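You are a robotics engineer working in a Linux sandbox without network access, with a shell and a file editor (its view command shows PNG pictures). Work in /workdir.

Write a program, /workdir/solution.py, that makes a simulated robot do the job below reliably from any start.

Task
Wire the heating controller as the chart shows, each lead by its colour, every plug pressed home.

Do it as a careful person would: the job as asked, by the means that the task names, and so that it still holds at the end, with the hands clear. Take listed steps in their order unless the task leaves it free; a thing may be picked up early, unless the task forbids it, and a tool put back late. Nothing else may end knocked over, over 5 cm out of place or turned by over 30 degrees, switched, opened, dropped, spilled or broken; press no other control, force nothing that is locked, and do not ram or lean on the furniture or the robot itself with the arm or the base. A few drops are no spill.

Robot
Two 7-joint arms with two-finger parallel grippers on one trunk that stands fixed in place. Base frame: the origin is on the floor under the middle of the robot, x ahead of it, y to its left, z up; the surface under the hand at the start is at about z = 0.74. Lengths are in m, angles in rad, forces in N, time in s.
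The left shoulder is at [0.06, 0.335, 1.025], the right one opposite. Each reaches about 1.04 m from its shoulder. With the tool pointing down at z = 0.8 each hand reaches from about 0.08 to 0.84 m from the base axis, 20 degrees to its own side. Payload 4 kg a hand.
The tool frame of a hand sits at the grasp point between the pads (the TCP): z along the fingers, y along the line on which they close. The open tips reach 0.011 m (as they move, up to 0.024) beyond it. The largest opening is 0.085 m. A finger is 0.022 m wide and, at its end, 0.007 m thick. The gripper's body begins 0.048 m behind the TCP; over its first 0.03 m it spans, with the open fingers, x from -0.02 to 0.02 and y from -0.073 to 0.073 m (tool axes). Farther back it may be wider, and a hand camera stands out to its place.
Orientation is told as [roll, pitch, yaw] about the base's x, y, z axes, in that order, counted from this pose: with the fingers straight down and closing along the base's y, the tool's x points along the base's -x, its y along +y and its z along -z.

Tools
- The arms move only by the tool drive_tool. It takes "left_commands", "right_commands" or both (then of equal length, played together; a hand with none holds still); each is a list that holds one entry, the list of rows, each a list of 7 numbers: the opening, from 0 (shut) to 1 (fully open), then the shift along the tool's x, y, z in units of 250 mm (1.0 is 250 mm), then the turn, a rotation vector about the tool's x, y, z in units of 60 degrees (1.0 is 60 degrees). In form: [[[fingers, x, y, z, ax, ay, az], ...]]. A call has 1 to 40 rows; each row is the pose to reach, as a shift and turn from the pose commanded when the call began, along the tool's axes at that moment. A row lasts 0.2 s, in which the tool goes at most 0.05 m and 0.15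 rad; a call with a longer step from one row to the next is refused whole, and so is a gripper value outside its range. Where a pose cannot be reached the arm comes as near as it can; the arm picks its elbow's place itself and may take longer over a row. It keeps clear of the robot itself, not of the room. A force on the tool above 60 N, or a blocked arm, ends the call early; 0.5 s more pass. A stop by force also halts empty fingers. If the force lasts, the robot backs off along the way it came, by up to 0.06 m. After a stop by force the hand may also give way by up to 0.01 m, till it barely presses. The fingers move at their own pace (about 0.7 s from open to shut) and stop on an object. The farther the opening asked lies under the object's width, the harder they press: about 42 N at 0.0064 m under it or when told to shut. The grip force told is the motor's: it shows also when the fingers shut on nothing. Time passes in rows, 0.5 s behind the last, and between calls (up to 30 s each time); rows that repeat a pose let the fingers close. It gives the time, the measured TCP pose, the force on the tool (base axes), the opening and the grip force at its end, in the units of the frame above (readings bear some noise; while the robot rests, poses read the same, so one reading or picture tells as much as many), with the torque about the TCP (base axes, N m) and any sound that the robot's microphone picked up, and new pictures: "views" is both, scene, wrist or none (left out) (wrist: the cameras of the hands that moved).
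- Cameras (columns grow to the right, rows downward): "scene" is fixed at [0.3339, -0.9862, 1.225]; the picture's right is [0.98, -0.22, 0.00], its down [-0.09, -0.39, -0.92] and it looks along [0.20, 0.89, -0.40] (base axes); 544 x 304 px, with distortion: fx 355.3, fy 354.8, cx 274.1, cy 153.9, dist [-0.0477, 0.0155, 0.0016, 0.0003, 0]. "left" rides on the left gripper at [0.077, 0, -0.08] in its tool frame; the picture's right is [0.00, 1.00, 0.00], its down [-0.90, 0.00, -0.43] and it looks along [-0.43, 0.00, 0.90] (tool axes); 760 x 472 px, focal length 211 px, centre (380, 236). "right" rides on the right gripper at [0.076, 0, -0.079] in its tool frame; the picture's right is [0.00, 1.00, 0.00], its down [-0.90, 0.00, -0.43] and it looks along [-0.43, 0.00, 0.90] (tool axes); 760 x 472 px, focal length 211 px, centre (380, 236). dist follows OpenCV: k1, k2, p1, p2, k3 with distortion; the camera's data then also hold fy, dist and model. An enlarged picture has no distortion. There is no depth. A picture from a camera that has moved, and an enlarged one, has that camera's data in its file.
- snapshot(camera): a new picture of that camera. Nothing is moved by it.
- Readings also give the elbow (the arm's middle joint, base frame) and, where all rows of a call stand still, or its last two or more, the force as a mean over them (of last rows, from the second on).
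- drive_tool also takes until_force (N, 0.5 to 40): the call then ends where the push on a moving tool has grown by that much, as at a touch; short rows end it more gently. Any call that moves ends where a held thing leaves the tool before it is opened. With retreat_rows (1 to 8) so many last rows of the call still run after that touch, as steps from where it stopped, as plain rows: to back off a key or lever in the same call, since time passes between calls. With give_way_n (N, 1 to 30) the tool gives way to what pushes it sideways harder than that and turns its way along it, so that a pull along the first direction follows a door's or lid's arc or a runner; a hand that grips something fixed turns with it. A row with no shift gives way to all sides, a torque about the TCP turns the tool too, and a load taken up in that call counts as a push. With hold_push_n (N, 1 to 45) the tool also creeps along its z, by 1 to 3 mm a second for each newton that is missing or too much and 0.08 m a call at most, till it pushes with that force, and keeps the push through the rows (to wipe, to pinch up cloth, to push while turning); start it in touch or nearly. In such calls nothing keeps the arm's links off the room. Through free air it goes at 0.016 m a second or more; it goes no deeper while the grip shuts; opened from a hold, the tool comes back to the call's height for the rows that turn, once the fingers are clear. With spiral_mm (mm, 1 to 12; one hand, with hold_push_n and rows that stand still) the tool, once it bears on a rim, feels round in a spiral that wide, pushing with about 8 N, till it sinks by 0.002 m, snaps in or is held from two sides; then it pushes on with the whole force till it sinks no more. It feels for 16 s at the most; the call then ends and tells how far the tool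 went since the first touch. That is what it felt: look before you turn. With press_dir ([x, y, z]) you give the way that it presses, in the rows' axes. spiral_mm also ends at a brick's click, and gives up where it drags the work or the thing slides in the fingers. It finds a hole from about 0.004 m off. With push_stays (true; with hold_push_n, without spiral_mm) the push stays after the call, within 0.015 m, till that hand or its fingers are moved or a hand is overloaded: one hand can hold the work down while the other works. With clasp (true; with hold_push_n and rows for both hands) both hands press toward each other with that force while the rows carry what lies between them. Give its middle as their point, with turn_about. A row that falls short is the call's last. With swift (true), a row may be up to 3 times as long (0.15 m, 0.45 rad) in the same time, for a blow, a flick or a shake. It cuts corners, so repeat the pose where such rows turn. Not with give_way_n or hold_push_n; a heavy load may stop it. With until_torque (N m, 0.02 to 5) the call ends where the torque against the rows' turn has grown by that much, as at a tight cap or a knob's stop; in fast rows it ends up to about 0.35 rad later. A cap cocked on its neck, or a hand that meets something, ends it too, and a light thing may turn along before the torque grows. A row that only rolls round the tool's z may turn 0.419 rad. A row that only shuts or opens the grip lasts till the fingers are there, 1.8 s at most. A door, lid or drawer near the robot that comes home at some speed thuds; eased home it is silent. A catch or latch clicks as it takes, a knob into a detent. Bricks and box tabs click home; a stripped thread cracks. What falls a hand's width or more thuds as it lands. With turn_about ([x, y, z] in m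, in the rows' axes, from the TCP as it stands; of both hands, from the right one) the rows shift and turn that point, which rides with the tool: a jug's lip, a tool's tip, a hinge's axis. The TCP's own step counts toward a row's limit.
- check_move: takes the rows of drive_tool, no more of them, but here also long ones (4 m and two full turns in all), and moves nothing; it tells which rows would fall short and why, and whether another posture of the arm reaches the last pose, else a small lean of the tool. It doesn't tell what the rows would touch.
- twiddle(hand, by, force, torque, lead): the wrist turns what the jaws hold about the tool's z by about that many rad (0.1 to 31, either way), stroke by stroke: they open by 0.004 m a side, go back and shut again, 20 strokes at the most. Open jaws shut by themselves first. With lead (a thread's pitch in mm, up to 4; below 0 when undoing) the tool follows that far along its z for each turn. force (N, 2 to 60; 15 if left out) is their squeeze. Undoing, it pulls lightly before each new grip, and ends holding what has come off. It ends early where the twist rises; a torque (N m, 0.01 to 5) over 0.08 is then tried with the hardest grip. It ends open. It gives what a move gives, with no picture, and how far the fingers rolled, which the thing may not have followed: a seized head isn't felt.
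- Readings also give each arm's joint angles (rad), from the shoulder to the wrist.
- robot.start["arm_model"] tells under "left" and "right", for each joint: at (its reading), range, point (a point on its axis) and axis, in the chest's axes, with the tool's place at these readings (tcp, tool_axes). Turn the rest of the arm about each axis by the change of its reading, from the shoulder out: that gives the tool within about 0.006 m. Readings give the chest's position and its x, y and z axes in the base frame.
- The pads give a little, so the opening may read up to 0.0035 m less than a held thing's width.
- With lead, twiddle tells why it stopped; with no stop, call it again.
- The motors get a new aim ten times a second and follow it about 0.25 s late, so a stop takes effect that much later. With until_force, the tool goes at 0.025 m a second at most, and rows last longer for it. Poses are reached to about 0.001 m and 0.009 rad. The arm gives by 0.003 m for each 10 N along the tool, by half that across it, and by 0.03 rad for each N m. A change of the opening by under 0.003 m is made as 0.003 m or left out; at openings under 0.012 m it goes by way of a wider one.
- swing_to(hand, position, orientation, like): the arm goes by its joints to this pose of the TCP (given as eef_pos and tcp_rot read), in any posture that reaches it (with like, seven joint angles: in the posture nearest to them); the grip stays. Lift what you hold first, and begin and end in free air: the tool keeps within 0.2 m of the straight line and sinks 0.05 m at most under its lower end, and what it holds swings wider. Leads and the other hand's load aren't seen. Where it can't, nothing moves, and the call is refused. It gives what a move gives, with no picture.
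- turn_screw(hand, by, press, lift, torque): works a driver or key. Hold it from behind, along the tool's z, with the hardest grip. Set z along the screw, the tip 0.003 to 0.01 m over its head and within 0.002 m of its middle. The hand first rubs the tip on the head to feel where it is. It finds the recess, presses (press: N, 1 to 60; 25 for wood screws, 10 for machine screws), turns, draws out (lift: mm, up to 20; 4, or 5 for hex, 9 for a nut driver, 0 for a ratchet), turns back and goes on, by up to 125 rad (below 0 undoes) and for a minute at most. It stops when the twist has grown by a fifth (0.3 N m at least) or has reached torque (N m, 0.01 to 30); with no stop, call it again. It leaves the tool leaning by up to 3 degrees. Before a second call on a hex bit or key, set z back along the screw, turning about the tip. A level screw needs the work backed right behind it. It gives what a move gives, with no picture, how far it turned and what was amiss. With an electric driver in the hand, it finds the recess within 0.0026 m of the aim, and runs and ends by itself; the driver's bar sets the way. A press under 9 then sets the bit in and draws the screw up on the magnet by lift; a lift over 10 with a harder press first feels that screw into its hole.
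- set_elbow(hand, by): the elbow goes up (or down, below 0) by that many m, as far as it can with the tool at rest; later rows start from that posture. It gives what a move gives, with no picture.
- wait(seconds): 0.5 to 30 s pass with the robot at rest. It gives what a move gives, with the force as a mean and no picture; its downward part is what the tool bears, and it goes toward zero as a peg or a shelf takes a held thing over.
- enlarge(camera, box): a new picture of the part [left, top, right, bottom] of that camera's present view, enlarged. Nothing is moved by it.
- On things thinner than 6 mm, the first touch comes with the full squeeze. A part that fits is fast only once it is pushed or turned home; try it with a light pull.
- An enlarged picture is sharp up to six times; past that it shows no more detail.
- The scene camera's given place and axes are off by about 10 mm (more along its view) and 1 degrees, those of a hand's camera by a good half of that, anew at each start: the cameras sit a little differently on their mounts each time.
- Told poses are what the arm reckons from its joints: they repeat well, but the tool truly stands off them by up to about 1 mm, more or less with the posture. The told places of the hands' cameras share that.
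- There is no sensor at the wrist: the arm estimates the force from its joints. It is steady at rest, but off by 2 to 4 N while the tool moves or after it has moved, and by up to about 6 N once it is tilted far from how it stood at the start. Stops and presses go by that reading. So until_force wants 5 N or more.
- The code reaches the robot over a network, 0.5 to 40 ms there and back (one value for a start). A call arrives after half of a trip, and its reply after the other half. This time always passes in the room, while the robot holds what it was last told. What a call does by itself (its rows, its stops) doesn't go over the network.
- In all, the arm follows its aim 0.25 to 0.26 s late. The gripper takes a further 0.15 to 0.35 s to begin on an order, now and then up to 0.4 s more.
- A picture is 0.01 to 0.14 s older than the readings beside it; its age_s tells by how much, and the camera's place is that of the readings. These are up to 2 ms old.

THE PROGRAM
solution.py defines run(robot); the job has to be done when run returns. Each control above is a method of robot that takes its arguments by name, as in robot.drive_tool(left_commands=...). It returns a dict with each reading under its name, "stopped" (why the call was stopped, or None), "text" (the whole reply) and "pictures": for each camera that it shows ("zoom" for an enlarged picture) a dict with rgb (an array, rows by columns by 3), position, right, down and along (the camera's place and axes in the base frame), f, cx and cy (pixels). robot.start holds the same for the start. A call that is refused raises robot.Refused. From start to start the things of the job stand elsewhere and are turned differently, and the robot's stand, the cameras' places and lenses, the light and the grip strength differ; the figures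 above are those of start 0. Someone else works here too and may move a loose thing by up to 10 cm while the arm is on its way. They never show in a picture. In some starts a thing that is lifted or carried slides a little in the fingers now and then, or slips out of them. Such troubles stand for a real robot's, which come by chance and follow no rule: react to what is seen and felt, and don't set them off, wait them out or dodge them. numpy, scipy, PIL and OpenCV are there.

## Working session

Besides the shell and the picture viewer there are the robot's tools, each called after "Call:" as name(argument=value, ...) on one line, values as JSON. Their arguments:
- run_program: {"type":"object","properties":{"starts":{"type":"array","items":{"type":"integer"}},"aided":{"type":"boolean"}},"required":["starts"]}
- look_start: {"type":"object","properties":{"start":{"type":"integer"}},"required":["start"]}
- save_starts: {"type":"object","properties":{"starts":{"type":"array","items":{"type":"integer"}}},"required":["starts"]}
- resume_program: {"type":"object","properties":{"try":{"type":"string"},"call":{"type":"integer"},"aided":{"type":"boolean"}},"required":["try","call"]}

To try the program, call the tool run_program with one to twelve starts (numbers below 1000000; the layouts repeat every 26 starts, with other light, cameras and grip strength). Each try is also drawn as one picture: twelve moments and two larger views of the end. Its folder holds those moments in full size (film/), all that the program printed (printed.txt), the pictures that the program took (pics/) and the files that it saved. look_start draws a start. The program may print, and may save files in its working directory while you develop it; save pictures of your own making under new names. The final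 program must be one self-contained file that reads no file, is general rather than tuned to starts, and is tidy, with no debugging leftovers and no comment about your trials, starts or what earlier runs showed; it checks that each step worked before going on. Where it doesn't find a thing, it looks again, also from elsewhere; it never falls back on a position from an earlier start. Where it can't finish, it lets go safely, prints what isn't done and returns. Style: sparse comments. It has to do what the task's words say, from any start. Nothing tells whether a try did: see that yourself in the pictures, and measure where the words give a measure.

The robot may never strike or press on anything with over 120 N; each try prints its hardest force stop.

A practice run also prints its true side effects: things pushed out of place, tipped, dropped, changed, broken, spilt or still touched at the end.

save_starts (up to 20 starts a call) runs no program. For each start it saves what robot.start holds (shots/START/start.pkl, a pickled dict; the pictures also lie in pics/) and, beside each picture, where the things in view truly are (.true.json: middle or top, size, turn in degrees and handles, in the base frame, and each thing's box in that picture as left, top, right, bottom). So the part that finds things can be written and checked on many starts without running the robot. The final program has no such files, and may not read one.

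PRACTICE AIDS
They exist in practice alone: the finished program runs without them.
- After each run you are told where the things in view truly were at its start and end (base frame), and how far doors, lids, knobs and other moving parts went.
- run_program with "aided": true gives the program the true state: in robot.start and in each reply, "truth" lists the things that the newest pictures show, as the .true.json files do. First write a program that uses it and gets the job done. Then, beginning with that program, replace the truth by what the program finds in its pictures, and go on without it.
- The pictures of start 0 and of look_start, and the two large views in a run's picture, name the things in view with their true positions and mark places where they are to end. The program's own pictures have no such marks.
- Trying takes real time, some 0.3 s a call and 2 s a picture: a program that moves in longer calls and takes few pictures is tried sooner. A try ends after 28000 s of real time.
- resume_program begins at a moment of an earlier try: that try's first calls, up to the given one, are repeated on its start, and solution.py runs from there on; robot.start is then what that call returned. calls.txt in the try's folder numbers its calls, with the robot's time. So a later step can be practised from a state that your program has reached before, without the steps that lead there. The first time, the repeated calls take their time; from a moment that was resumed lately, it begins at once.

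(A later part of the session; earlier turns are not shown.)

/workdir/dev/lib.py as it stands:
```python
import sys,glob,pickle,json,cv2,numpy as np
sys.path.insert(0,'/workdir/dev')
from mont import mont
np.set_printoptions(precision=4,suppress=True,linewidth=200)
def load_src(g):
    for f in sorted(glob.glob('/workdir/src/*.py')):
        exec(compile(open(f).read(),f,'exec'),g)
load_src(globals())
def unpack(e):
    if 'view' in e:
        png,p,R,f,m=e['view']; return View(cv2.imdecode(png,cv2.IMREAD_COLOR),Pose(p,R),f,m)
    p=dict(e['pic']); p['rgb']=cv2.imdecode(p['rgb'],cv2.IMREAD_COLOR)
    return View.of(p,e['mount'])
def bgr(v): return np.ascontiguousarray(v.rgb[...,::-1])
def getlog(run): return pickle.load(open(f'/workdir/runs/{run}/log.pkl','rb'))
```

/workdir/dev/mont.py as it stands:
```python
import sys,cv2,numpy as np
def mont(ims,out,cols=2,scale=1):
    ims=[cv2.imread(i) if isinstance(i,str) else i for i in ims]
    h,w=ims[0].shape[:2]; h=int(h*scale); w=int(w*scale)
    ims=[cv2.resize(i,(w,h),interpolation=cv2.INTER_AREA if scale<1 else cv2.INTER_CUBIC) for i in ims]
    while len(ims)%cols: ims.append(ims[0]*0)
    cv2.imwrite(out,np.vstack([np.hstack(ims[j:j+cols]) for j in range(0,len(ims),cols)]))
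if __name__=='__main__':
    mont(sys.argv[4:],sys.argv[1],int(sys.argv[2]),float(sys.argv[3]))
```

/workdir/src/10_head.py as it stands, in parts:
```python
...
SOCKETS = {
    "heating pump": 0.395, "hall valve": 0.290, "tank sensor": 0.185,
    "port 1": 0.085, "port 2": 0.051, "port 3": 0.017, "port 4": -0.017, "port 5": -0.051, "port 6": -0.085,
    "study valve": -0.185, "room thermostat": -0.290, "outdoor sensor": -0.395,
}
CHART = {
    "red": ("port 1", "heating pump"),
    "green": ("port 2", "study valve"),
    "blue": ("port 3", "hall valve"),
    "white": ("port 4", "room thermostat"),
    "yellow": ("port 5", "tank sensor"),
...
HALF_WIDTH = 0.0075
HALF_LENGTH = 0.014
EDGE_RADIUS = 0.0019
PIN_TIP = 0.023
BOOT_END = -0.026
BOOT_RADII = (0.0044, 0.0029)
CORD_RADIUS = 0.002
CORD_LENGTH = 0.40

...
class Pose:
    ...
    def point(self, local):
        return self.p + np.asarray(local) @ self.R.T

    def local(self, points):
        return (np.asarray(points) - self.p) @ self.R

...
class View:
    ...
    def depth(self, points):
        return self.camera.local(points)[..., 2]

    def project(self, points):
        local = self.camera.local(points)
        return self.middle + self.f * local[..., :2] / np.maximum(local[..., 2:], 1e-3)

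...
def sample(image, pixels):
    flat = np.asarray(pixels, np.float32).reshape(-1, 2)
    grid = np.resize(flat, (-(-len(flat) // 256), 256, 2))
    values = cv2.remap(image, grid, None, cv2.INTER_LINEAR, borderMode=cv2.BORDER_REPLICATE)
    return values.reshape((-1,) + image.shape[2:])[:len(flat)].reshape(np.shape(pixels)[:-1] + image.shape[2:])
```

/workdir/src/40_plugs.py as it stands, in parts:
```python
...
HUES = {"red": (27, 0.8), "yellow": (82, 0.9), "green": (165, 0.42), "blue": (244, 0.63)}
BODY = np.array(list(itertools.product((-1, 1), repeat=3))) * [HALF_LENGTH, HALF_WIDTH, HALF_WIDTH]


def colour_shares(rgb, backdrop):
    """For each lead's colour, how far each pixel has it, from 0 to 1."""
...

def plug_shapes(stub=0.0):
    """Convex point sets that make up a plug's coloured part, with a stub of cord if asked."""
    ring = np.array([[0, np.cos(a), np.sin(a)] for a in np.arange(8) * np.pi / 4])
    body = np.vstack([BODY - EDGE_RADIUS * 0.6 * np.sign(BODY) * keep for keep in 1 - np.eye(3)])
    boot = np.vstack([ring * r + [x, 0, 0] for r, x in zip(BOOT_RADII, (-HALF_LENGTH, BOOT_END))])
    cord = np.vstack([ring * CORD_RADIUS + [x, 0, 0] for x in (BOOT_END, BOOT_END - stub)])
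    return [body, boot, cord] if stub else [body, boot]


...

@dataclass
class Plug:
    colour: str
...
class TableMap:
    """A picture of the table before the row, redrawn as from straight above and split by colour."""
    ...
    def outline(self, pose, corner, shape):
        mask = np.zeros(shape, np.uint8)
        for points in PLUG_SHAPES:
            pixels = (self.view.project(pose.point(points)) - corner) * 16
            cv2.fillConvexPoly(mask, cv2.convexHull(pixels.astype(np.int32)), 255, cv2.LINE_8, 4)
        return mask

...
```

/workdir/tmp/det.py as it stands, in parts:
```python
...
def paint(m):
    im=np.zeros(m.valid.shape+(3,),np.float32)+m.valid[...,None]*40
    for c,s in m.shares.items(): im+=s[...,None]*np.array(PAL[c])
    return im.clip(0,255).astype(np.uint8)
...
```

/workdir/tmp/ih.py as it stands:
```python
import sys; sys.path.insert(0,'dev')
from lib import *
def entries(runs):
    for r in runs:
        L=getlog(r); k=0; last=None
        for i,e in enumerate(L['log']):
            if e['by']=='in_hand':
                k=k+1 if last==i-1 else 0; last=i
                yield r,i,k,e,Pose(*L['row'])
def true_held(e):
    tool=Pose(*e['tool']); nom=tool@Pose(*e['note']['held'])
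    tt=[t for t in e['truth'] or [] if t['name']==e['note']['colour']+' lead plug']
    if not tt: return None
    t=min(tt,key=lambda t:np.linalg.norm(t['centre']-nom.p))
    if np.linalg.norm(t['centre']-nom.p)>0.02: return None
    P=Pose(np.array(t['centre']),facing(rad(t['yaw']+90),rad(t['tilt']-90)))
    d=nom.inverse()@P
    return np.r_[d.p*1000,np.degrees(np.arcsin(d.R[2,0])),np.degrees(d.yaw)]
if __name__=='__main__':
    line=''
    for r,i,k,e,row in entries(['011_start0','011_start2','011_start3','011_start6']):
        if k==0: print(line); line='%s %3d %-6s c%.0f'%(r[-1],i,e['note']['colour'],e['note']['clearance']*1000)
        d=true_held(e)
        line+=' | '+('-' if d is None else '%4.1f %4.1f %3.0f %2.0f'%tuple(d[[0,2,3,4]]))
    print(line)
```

View /workdir/tmp/a.png

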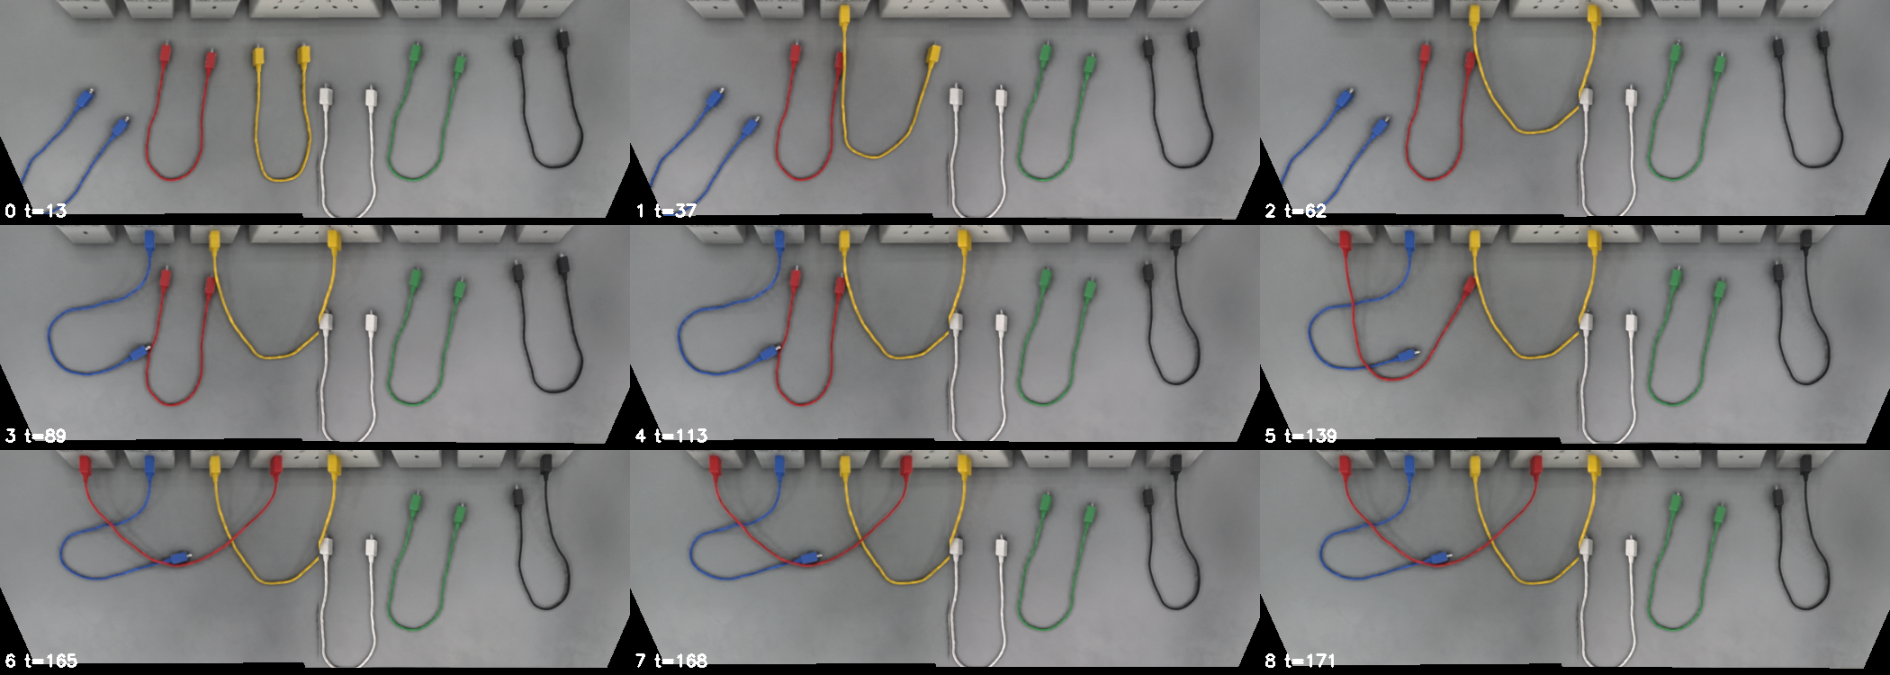

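```bash
cd /workdir && cat > tmp/arc.py <<'EOF'
import sys; sys.path.insert(0,'dev')
from ov import *
from math import comb
T=np.linspace(0,1,40)[:,None]
B4=np.hstack([comb(4,k)*T**k*(1-T)**(4-k) for k in range(5)])
def arc(a,da,b,db,L,h):
    mid=(a+b)/2; d=b-a; n=np.array([-d[1],d[0]]); n/=np.linalg.norm(n); 
    if n@(da+db)<0: n=-n
    best=None
    for k in np.arange(0,0.5,0.005):
        c=B4@np.array([a,a+h*da,mid+k*n,b+h*db,b])
        if np.linalg.norm(np.diff(c,axis=0),axis=1).sum()>L: break
    return c
ims=[]
for run,k in (('011_start2',-1),('011_start0',10),('011_start6',8),('011_start3',-1)):
    L=getlog(run); row=Pose(*L['row']); ov=[e for e in L['log'] if e['by']=='overview']
    for e in (ov[2*k],ov[2*k+1]):
        v=unpack(e); im=bgr(v)
        for c,(s1,s2) in CHART.items():
            if not {s1,s2}<=e['note']['seated']: continue
            a=np.array([-0.04,SOCKETS[s1]]); b=np.array([-0.04,SOCKETS[s2]]); d=np.array([-1.,0])
            cu=arc(a,d,b,d,0.41,0.075); s=np.r_[0,np.cumsum(np.linalg.norm(np.diff(cu,axis=0),axis=1))]; s=np.minimum(s,s[-1]-s)
            z=-0.032*np.clip(s/0.14,0,1)**1.3
            for q in v.project(row.point(np.c_[cu,z])): cv2.circle(im,tuple(q.astype(int)),1,(255,0,255),-1)
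        ims.append(im[150:])
mont(ims[:6],'tmp/a.png',2)
EOF
python tmp/arc.py
```

```text
(no output)
```

View /workdir/tmp/a.png

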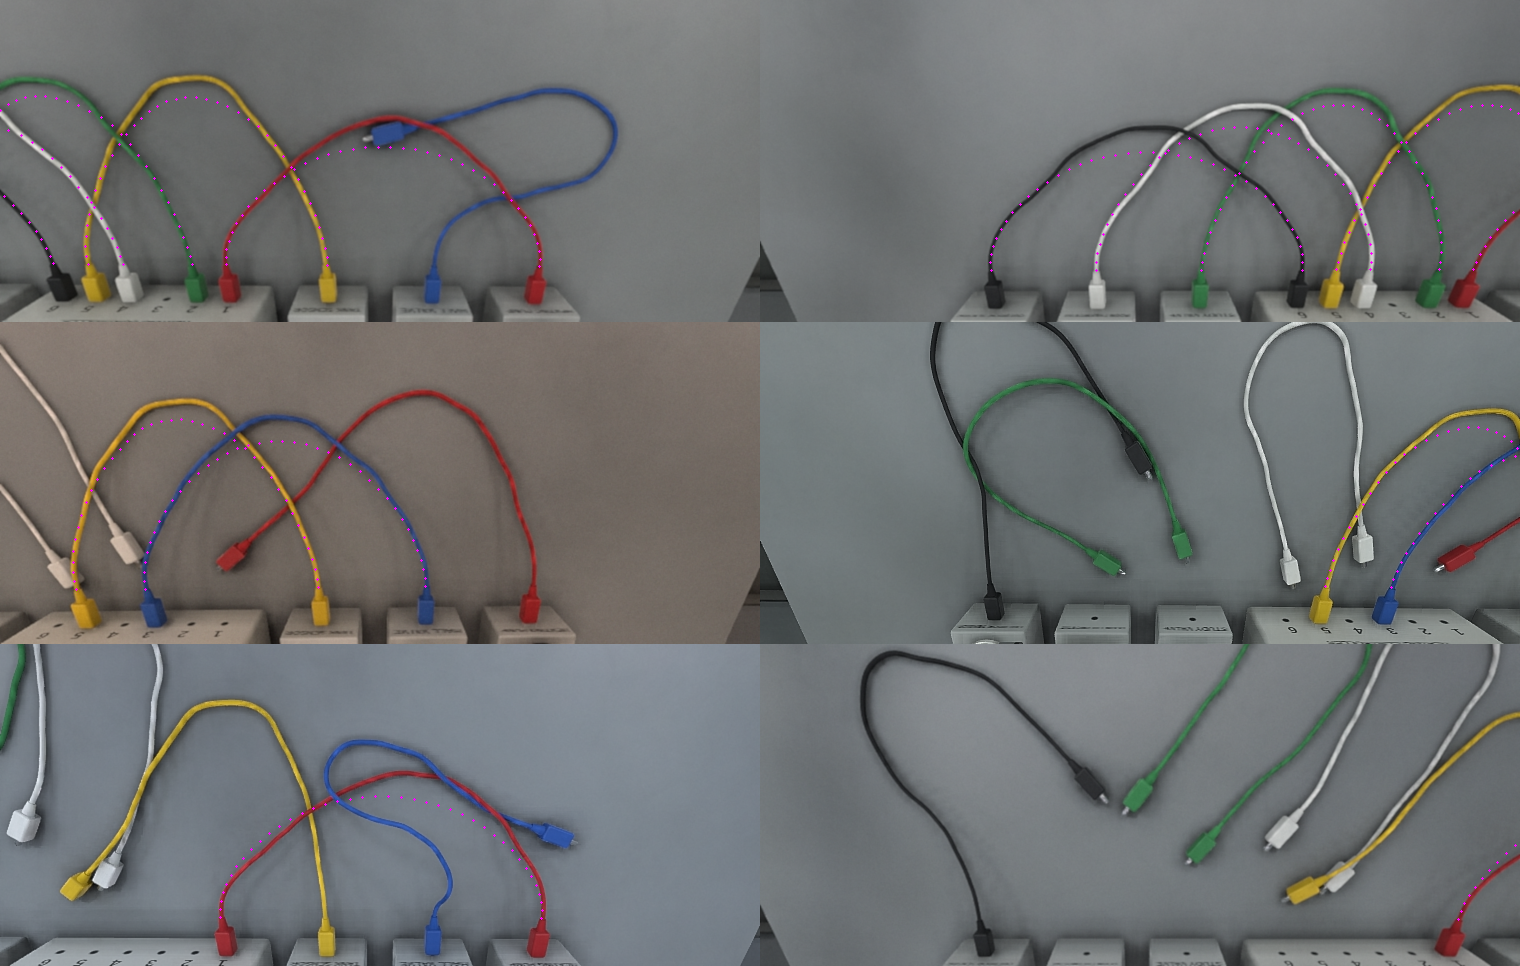

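```bash
cd /workdir && python - <<'EOF'
s=open('src/40_plugs.py').read()
old=s[s.index("def plug_shapes"):s.index("@dataclass\nclass Plug")]
new='''def ring(x, radius):
    return np.array([[x, radius * np.cos(a), radius * np.sin(a)] for a in np.arange(16) * np.pi / 8])


def rounded_body():
    ways = np.array([way for way in itertools.product((0, 1), repeat=3) if any(way)], float)
    corner = [HALF_LENGTH, HALF_WIDTH, HALF_WIDTH] + EDGE_RADIUS * (ways / np.linalg.norm(ways, axis=1)[:, None] - 1)
    return np.vstack([corner * signs for signs in itertools.product((-1, 1), repeat=3)])


# The convex parts of a plug that have the lead's colour.
BODY = rounded_body()
BOOT = np.vstack([ring(-HALF_LENGTH, BOOT_RADII[0]), ring(BOOT_END, BOOT_RADII[1])])
STUB = np.vstack([ring(BOOT_END, CORD_RADIUS), ring(BOOT_END - 0.008, CORD_RADIUS)])


'''
s=s.replace(old,new).replace("PLUG_SHAPES:","(BODY, BOOT, STUB):")
s=s.replace("BODY = np.array(list(itertools.product((-1, 1), repeat=3))) * [HALF_LENGTH, HALF_WIDTH, HALF_WIDTH]\n","")
open('src/40_plugs.py','w').write(s)
EOF
cat > src/45_edges.py <<'EOF'
def plug_edges(view, pose):
    """Points on the edges that a plug shows from behind, with their outward normals, both in the plug's frame."""
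    eye = pose.local(view.camera.p)
    points, normals, nearer = [], [], []
    for part in (STUB, BOOT, BODY):
        flat = view.project(pose.point(part)).astype(np.float32)
        loop = cv2.convexHull(flat, returnPoints=False).ravel()
        loop = np.r_[loop, loop[0]]
        along = np.r_[0, np.cumsum(np.linalg.norm(np.diff(flat[loop], axis=0), axis=1))]
        marks = np.arange(0, along[-1], 0.0006 * view.f / view.depth(pose.p))
        line = np.column_stack([np.interp(marks, along, values) for values in part[loop].T])
        outward = np.cross(np.gradient(line, axis=0), line - eye)
        outward *= np.sign(np.sum(outward * (line - part.mean(0)), 1))[:, None] / np.linalg.norm(outward, axis=1)[:, None]
        shown = np.array([all(cv2.pointPolygonTest(hull, pixel, False) < 0 for hull in nearer)
                          for pixel in view.project(pose.point(line)).tolist()])
        shown &= line[:, 0] > BOOT_END - 0.003
        points.append(line[shown])
        normals.append(outward[shown])
        nearer.append(flat[loop])
    return np.vstack(points), np.vstack(normals)


class EdgeFit:
    """Fits a plug's pose to the edges in a close picture.

    Offsets from the expected pose are rows of x, y, z in mm and yaw, pitch in degrees, about a pivot on its axis.
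    """

    def __init__(self, view, colour, expected, pivot=0.0):
        self.view, self.colour, self.expected = view, colour, expected
        self.pivot = np.array([pivot, 0.0, 0.0])
        self.pixel = view.depth(expected.p) / view.f
        rgb = cv2.GaussianBlur(view.rgb.astype(np.float32), (0, 0), 1.0)
        light = np.log(rgb.mean(2) + 10)
        tints = rgb.reshape(-1, 3)[::7] + 10
        tints = tints / tints.mean(1, keepdims=True)
        neutral = 128 * np.median(tints[np.ptp(tints, axis=1) <= np.percentile(np.ptp(tints, axis=1), 60)], 0)
        self.layers = np.dstack([light, colour_shares(rgb, neutral)[colour]]).astype(np.float32)

    def placed(self, offsets):
        axes = Rotation.from_euler("yz", offsets[..., [4, 3]] * [-1, 1], degrees=True).as_matrix()
        origin = offsets[..., :3] * 0.001 + self.pivot - axes @ self.pivot
        return self.expected.point(origin), self.expected.R @ axes

    def scores(self, offsets, edges, layers, reach):
        origins, axes = self.placed(offsets)
        sides = np.vstack([edges[0] - reach * edges[1], edges[0] + reach * edges[1]])
        values = sample(layers, self.view.project(origins[:, None] + sides @ axes.transpose(0, 2, 1)))
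        light, share = np.moveaxis(np.subtract(*np.split(values, 2, axis=1)), 2, 0)
        if self.colour in HUES:
            evidence = 0.7 * np.tanh(share / 0.5) + 0.3 * np.tanh(np.abs(light) / 0.25)
        else:
            light = light if self.colour == "white" else -light
            evidence = np.tanh(np.maximum(light, -0.4 * light) / 0.25)
        weights = 0.4 + np.abs(edges[1][:, [0, 2]]).max(1)
        return evidence @ weights / weights.sum()

    def best(self, guesses, spread):
        """The best pose near any of the guesses, with its offsets and its score; spread is the offsets' usual size."""
        def penalty(offsets):
            return 0.012 * np.log1p((offsets / spread) ** 2).sum(-1)

        coarse = cv2.GaussianBlur(self.layers, (0, 0), 0.0003 / self.pixel)
        fine = cv2.GaussianBlur(self.layers, (0, 0), 0.00012 / self.pixel)
        ranked = []
        for pitch in np.unique(guesses[:, 4]):
            group = guesses[guesses[:, 4] == pitch]
            edges = plug_edges(self.view, Pose(*self.placed(group.mean(0))))
            scores = self.scores(group, edges, coarse, 0.0005) - penalty(group)
            ranked += [(scores[k], group[k]) for k in np.argsort(-scores)[:1]]
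        results = []
        for _, offsets in sorted(ranked, key=lambda entry: -entry[0])[:4]:
            for layers, reach, size in ((coarse, 0.0005, 1.0), (fine, 0.00025, 0.5)):
                edges = plug_edges(self.view, Pose(*self.placed(offsets)))
                result = minimize(lambda v: penalty(v) - self.scores(v[None], edges, layers, reach)[0], offsets,
                                  method="Nelder-Mead", options={
                                      "initial_simplex": offsets + np.vstack([np.zeros(5), np.diag([1, 0.5, 1, 1, 2]) * size]),
                                      "xatol": 0.05, "fatol": 1e-3})
                offsets = result.x
            results.append((-result.fun, offsets))
        score, offsets = max(results, key=lambda result: result[0])
        return Pose(*self.placed(offsets)), offsets, score + penalty(offsets)


def held_plug(view, colour, expected):
    """Where the plug is between the fingers: it may have slid and turned in their plane."""
    sight = expected.local(view.camera.p) * [1, 0, 1]
    sight /= np.linalg.norm(sight)
    across = np.cross(sight, [0, 1, 0])
    guesses = np.array([[*(a * across + d * sight + [0, y, 0]), 0, pitch] for pitch in range(-24, 25, 3)
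                        for a in np.arange(-8, 8.1, 0.5) for d in range(-8, 9, 2) for y in (-0.6, 0, 0.6)])
    return EdgeFit(view, colour, expected).best(guesses, np.array([1.0, 0.5, 0.7, 0.5, 1.5]))


EOF
cat > tmp/iht.py <<'EOF'
import sys,time; sys.path.insert(0,'dev'); sys.path.insert(0,'tmp')
from ih import *
ims=[];errs=[]
for r,i,k,e,row in entries(sys.argv[1:]):
    if k!=2: continue
    v=unpack(e); P=Pose(*e['tool'])@Pose(*e['note']['held']); t0=time.time()
    pose,o,sc=held_plug(v,e['note']['colour'],P); d=true_held(e)
    er=None if d is None else np.r_[o[0]-d[0],o[2]-d[2],o[4]-d[3]]
    if er is not None: errs.append(er)
    print(r[-1],i,e['note']['colour'][:3],'%.1fs sc %.2f'%(time.time()-t0,sc),o.round(1),'' if d is None else 'err %s'%er.round(1))
    im=bgr(v)
    for q in v.project(pose.point(plug_edges(v,pose)[0])): cv2.circle(im,tuple(q.round().astype(int)),1,(255,0,255),-1)
    cv2.putText(im,'%s %d'%(r[-1],i),(200,20),0,0.7,(0,0,255),2)
    ims.append(im[:,190:570])
errs=np.array(errs); print(errs.mean(0),errs.std(0))
pickle.dump(ims,open('tmp/ims.pkl','wb'))
EOF
python tmp/iht.py 011_start0 011_start2 011_start3 011_start6
```

```text
0 5 yel 1.1s sc 0.48 [ 2.6  0.9 -1.9  0.4  0.3] err [ 2.9 -1.8  0.4]
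0 12 yel 0.9s sc 0.42 [ 0.9  0.  -0.4 -0.3 -0.5] err [ 0.3 -0.7 -0.5]
0 19 blu 1.0s sc 0.52 [ 4.   1.1 -2.6 -0.   1.7] err [ 4.1 -2.7  1.7]
0 26 bla 1.0s sc 0.68 [ 6.4  0.5 -4.1  0.1  0.3] 
0 33 red 1.0s sc 0.52 [ 5.7  0.8 -3.9  0.   2.5] err [ 5.2 -3.4  2.6]
0 40 red 1.1s sc 0.49 [ 3.7  0.6 -2.5  0.1  0.3] err [ 4.3 -2.3  0.3]
0 50 red 1.0s sc 0.42 [ 0.6 -0.  -0.2 -0.4  0.2] err [ 0.5  0.2 -1.9]
0 57 blu 1.0s sc 0.41 [ 0.1  0.  -1.  -0.4  1. ] err [-0.7 -0.  -1.6]
0 64 blu 0.9s sc 0.41 [ 0.7 -0.2 -0.6 -0.5 -0.7] err [ 1.  -0.8 -0.7]
0 71 whi 0.9s sc 0.52 [ 0.5  0.2 -0.5 -0.1 -0.4] err [ 1.  -0.  -0.3]
0 82 gre 0.9s sc 0.43 [ 1.   0.  -0.9 -0.2 -0.4] err [ 0.5 -0.8 -0.2]
0 89 whi 0.9s sc 0.53 [ 0.7  0.1 -0.6 -0.2  0.3] err [ 1.2 -0.3 -0.6]
0 96 bla 0.9s sc 0.53 [ 1.3  0.5 -0.4  0.2 -1.9] 
2 5 yel 0.8s sc 0.45 [ 1.   0.1 -0.4 -0.1 -0.3] err [ 1.1 -0.7  0. ]
2 12 yel 0.9s sc 0.47 [ 2.4 -0.1 -1.8 -0.   0.3] err [ 3.1 -1.5  0.4]
2 19 blu 0.9s sc 0.46 [ 0.8  0.2 -0.8 -0.4 -0.1] err [ 0.8 -1.1 -0.3]
2 26 bla 0.9s sc 0.68 [ 4.3 -0.3 -2.1  0.1 -0.1] 
2 33 red 0.8s sc 0.48 [ 2.1  0.3 -0.7 -0.5  0.1] err [ 2.1 -0.9  0.1]
2 40 red 0.8s sc 0.42 [ 0.2  0.5 -0.9  0.1 -1.1] err [ 1.4 -1.4  1. ]
2 51 whi 0.9s sc 0.48 [ 0.4 -0.2 -0.   0.8  0.6] err [ 1.1 -0.   0.7]
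2 58 gre 0.9s sc 0.51 [ 3.8  0.  -2.  -0.2  1.1] err [ 3.7 -2.6  1. ]
2 65 gre 0.9s sc 0.18 [-0.  -0.9 -0.  -0.2  0.4] err [ 0.3  4.5 10.5]
2 72 gre 0.9s sc 0.47 [ 3.   0.2 -1.3 -0.2 -0.6] err [ 2.3 -1.8  1.2]
2 79 whi 0.9s sc 0.51 [ 0.7 -0.4 -0.3  0.2  1. ] err [ 2.1 -0.1 -0.1]
2 86 bla 0.9s sc 0.57 [ 1.5 -0.7 -0.  -0.1 -4.7] 
3 5 yel 0.9s sc 0.45 [ 1.8  0.3 -0.1 -0.1  0.1] err [ 2.  -0.3  0.1]
3 12 yel 0.8s sc 0.45 [ 1.   0.5 -0.7 -0.3 -0.7] err [ 1.1 -0.2 -0.5]
3 19 blu 0.9s sc 0.44 [ 2.1 -0.3 -0.8 -0.2  0. ] err [ 2.3 -1.  -0.1]
3 30 red 0.8s sc 0.46 [ 1.2 -0.5 -0.8 -0.  -0.2] err [ 1.9 -0.8 -0.1]
3 37 red 0.8s sc 0.31 [ 0.9  0.  -0.3 -0.  -1.3] err [ 1.9 -1.5  1.3]
3 44 blu 0.8s sc 0.45 [ 3.8 -0.4 -0.1 -0.1  0.9] err [ 3.1 -0.8 -2.4]
3 51 blu 0.8s sc 0.44 [ 2.8  0.5  0.1 -0.  -9.4] err [ 4.7 -2.7  1.7]
3 58 whi 1.0s sc 0.54 [ 1.5  0.2  0.6 -0.2  4.5] err [ 2.  -0.2  0.7]
3 65 gre 0.9s sc 0.47 [ 1.9  0.2 -1.3 -0.2 -0.4] err [ 2.1 -1.   0.6]
3 72 gre 0.9s sc 0.43 [ 1.8  0.3 -0.4 -0.3 -0.1] err [ 1.4 -0.1  0. ]
3 79 whi 0.9s sc 0.52 [ 0.6  0.3 -0.1 -0.2 -0.2] err [ 0.5  0.4 -0.2]
3 86 bla 0.9s sc 0.68 [ 5.5  0.5 -3.2 -0.1  0.4] 
6 5 yel 1.0s sc 0.47 [ 2.3  0.6 -0.8 -0.1  0.2] err [ 3.5 -1.1  0.4]
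6 12 yel 0.8s sc 0.46 [ 3.2  0.7 -0.8 -0.1  0.2] err [ 3.5 -0.7  0.2]
6 19 yel 0.8s sc 0.45 [  3.7   0.1   0.1  -0.1 -10.2] err [ 5.5 -2.9  1.9]
6 26 blu 0.9s sc 0.49 [ 3.4  0.7 -1.5  0.   0.8] err [ 4.3 -1.   0.9]
6 33 blu 0.9s sc 0.49 [ 4.6  0.8 -2.  -0.1  1.5] err [ 4.4 -1.9  1.7]
6 40 bla 0.9s sc 0.69 [ 5.4  0.5 -3.3 -0.3  0.3] 
6 47 red 0.8s sc 0.47 [ 1.3  0.4 -0.1  0.   0.8] err [ 2.3  0.1 -0.2]
6 54 red 0.8s sc 0.45 [ 1.8  0.6 -0.6 -0.4  0. ] err [ 2.3 -0.4  0.2]
6 61 blu 0.9s sc 0.44 [ 1.5  0.1 -0.3  0.  -0.4] err [ 3.  -0.1  0.6]
6 68 whi 0.9s sc 0.55 [ 2.2  0.5 -0.1  0.   0.7] err [3.  0.  0.9]
6 75 gre 0.9s sc 0.51 [ 4.9  0.3 -2.2  0.   1.1] err [ 4.6 -2.1  1.2]
6 82 gre 0.9s sc 0.47 [  4.8   0.1   0.   -0.1 -11.3] err [ 6.3 -3.9  2.9]
6 89 gre 0.9s sc 0.45 [ 1.4  0.4 -0.7 -0.3 -0.1] err [ 2.6 -0.9  0. ]
6 96 whi 0.9s sc 0.54 [ 1.4  0.3 -0.4 -0.2  0.9] err [ 2.7 -0.5  0.8]
6 103 bla 1.0s sc 0.67 [ 5.9  0.3 -3.1 -0.3  0.5] 
[ 2.4318 -0.9284  0.5867] [1.5491 1.3004 1.8098]
```

```bash
cd /workdir && cat > tmp/ihz.py <<'EOF'
import sys,time; sys.path.insert(0,'dev'); sys.path.insert(0,'tmp')
from ih import *
ims=[]
for r,i,k,e,row in entries(['011_start0','011_start6']):
    if (r[-1],i) not in {('0',19),('0',26),('0',71),('6',33)}: continue
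    v=unpack(e); P=Pose(*e['tool'])@Pose(*e['note']['held'])
    im=cv2.resize(bgr(v)[:430,270:490],None,fx=2,fy=2,interpolation=cv2.INTER_CUBIC)
    im=(255*(im/255.)**0.7).astype(np.uint8)
    for q in v.project(P.point(plug_edges(v,P)[0])): cv2.circle(im,tuple(((q-[270,0])*2+.5).round().astype(int)),1,(255,0,255),-1)
    ims.append(im)
mont(ims,'tmp/a.png',4)
EOF
python tmp/ihz.py
```

```text
(no output)
```

View /workdir/tmp/a.png

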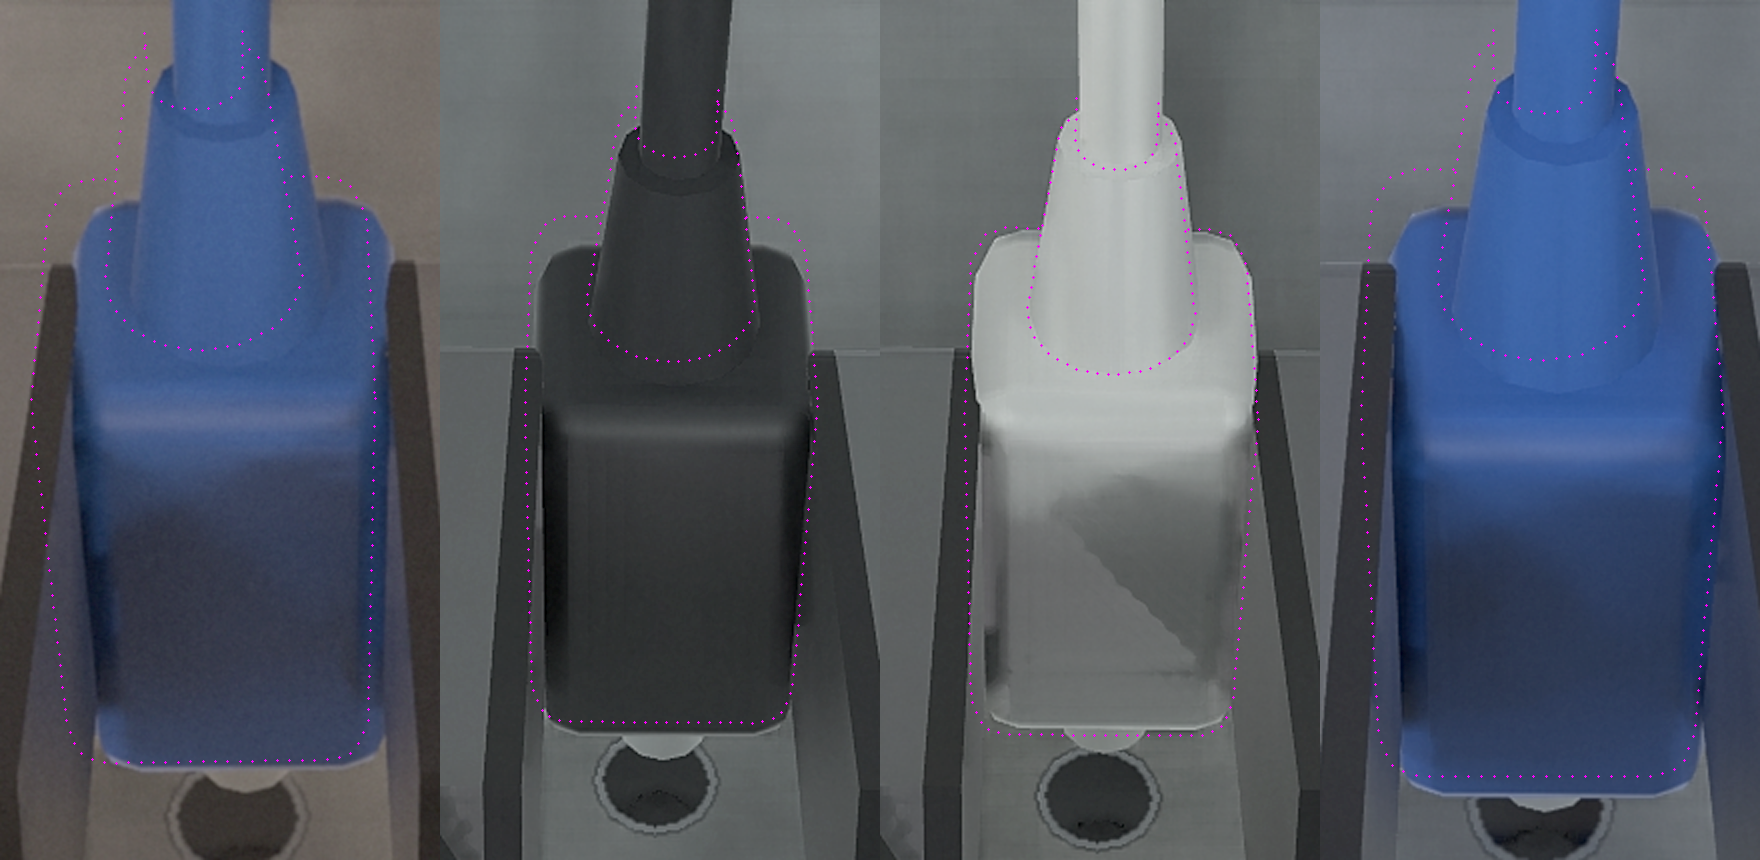

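```bash
cd /workdir && cat > tmp/ihc.py <<'EOF'
import sys,time; sys.path.insert(0,'dev'); sys.path.insert(0,'tmp')
from ih import *
import lib
data=[]
for r,i,k,e,row in entries(['011_start0','011_start2','011_start3','011_start6']):
    d=true_held(e)
    if k!=2 or (d is not None and (abs(d[3])>0.6 or abs(d[2])>1)) or i%2: continue
    v=unpack(e); P=Pose(*e['tool'])@Pose(*e['note']['held'])
    f=EdgeFit(v,e['note']['colour'],P); data.append((f,cv2.GaussianBlur(f.layers,(0,0),0.00012/f.pixel),e['note']['colour']))
print(len(data))
G=np.array([[x,y,0,0,0] for x in np.arange(-1.5,3.01,0.15) for y in np.arange(-1.05,1.3,0.15)])
def model(p):
    r,hw,hl,be,b0,b1,cr,hh=p*0.001
    ways = np.array([way for way in itertools.product((0, 1), repeat=3) if any(way)], float)
    corner = [hl,hw,hh] + r * (ways / np.linalg.norm(ways, axis=1)[:, None] - 1)
    lib.BODY=np.vstack([corner * s for s in itertools.product((-1, 1), repeat=3)])
    lib.BOOT=np.vstack([ring(-hl,b0),ring(be,b1)]); lib.STUB=np.vstack([ring(be,cr),ring(be-0.008,cr)]); lib.BOOT_END=be
def total(p,verbose=False):
    model(p); t=[];o=[]
    for f,l,c in data:
        s=f.scores(G,plug_edges(f.view,f.expected),l,0.00025); t.append(s.max()); o.append(G[s.argmax(),:2])
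    if verbose: print(np.mean(o,0),np.std(o,0))
    return np.mean(t)
p=np.array([1.9,7.5,14,-26,4.4,2.9,2,7.5]); best=total(p,1); print(best)
for step in (0.3,0.15,0.08):
  for it in range(3):
    for j in range(7):
        for s in (step,-step):
            while True:
                q=p.copy(); q[j]+=s*(2 if j==0 else 1); q[7]=q[1]; t=total(q)
                if t>best: p,best=q,t
                else: break
  print(p,best); total(p,1)
EOF
time python tmp/ihc.py
```

```text
20
[0.6825 0.1575] [0.793  0.4848]
0.44233781915977516
[  2.5   7.2  14.3 -26.6   4.1   2.9   2.    7.2] 0.5663287395969253
[1.2675 0.3   ] [0.6816 0.4108]
[  2.5    7.2   14.45 -26.15   3.95   3.05   1.85   7.2 ] 0.570657704072355
[1.1925 0.3   ] [0.6716 0.4189]
[  2.5    7.2   14.37 -26.23   3.95   3.05   1.85   7.2 ] 0.5721645581198889
[1.2375 0.3   ] [0.6756 0.4189]
real	0m44.158s
user	0m45.975s
sys	0m1.415s
```

```bash
cd /workdir && sed -i 's/for j in range(7):/for j in range(8):/; s/ q\[7\]=q\[1\];//; s/^p=np.array(\[1.9,7.5,14,-26,4.4,2.9,2,7.5\])/p=np.array([2.5,7.2,14,-26.2,4,3,1.9,7.5])/; s/for step in (0.3,0.15,0.08)/for step in (0.2,0.1)/' tmp/ihc.py && python tmp/ihc.py
```

```text
20
[1.1625 0.3   ] [0.6397 0.4189]
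0.5714157107988419
[  2.5   7.2  14.  -26.2   4.    3.    1.9   7.5] 0.5714157107988419
[1.1625 0.3   ] [0.6397 0.4189]
[  2.5   7.2  14.  -26.3   4.    3.    1.9   7.5] 0.5715540457193745
[1.1775 0.3   ] [0.6457 0.4189]
```

```bash
cd /workdir && python - <<'EOF'
s=open('src/10_head.py').read()
s=s.replace("EDGE_RADIUS = 0.0019","EDGE_RADIUS = 0.0025").replace("BOOT_RADII = (0.0044, 0.0029)","BOOT_RADII = (0.004, 0.003)").replace("CORD_LENGTH = 0.40","CORD_LENGTH = 0.435")
open('src/10_head.py','w').write(s)
s=open('src/40_plugs.py').read()
s=s.replace("corner = [HALF_LENGTH, HALF_WIDTH, HALF_WIDTH] +","corner = [HALF_LENGTH, 0.96 * HALF_WIDTH, HALF_WIDTH] +")
open('src/40_plugs.py','w').write(s)
EOF
python tmp/iht.py 011_start0 011_start2 011_start3 011_start6 | awk '{printf "%s\n",$0}' | cut -c1-80 | paste - - | column -t -s$'\t'
cat > tmp/cl.py <<'EOF'
import sys,time; sys.path.insert(0,'dev'); sys.path.insert(0,'tmp')
from det import *
ims=[]
for r,idx in (('011_start0',(23,30,44,47,93)),('011_start2',(37,62)),('011_start3',(34,48,55)),('011_start6',(44,65))):
    L=getlog(r); row=Pose(*L['row'])
    for i in idx:
        e=L['log'][i]; assert e['by']=='wire',(r,i,e['by'])
        m=TableMap(unpack(e),row,0.0004); im=paint(m)
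        ims+= [cv2.resize(x,(300,300)) for x in (bgr(m.view),im)]
mont(ims,'tmp/a.png',6)
EOF
python tmp/cl.py
```

```text
bash: column: command not found
```

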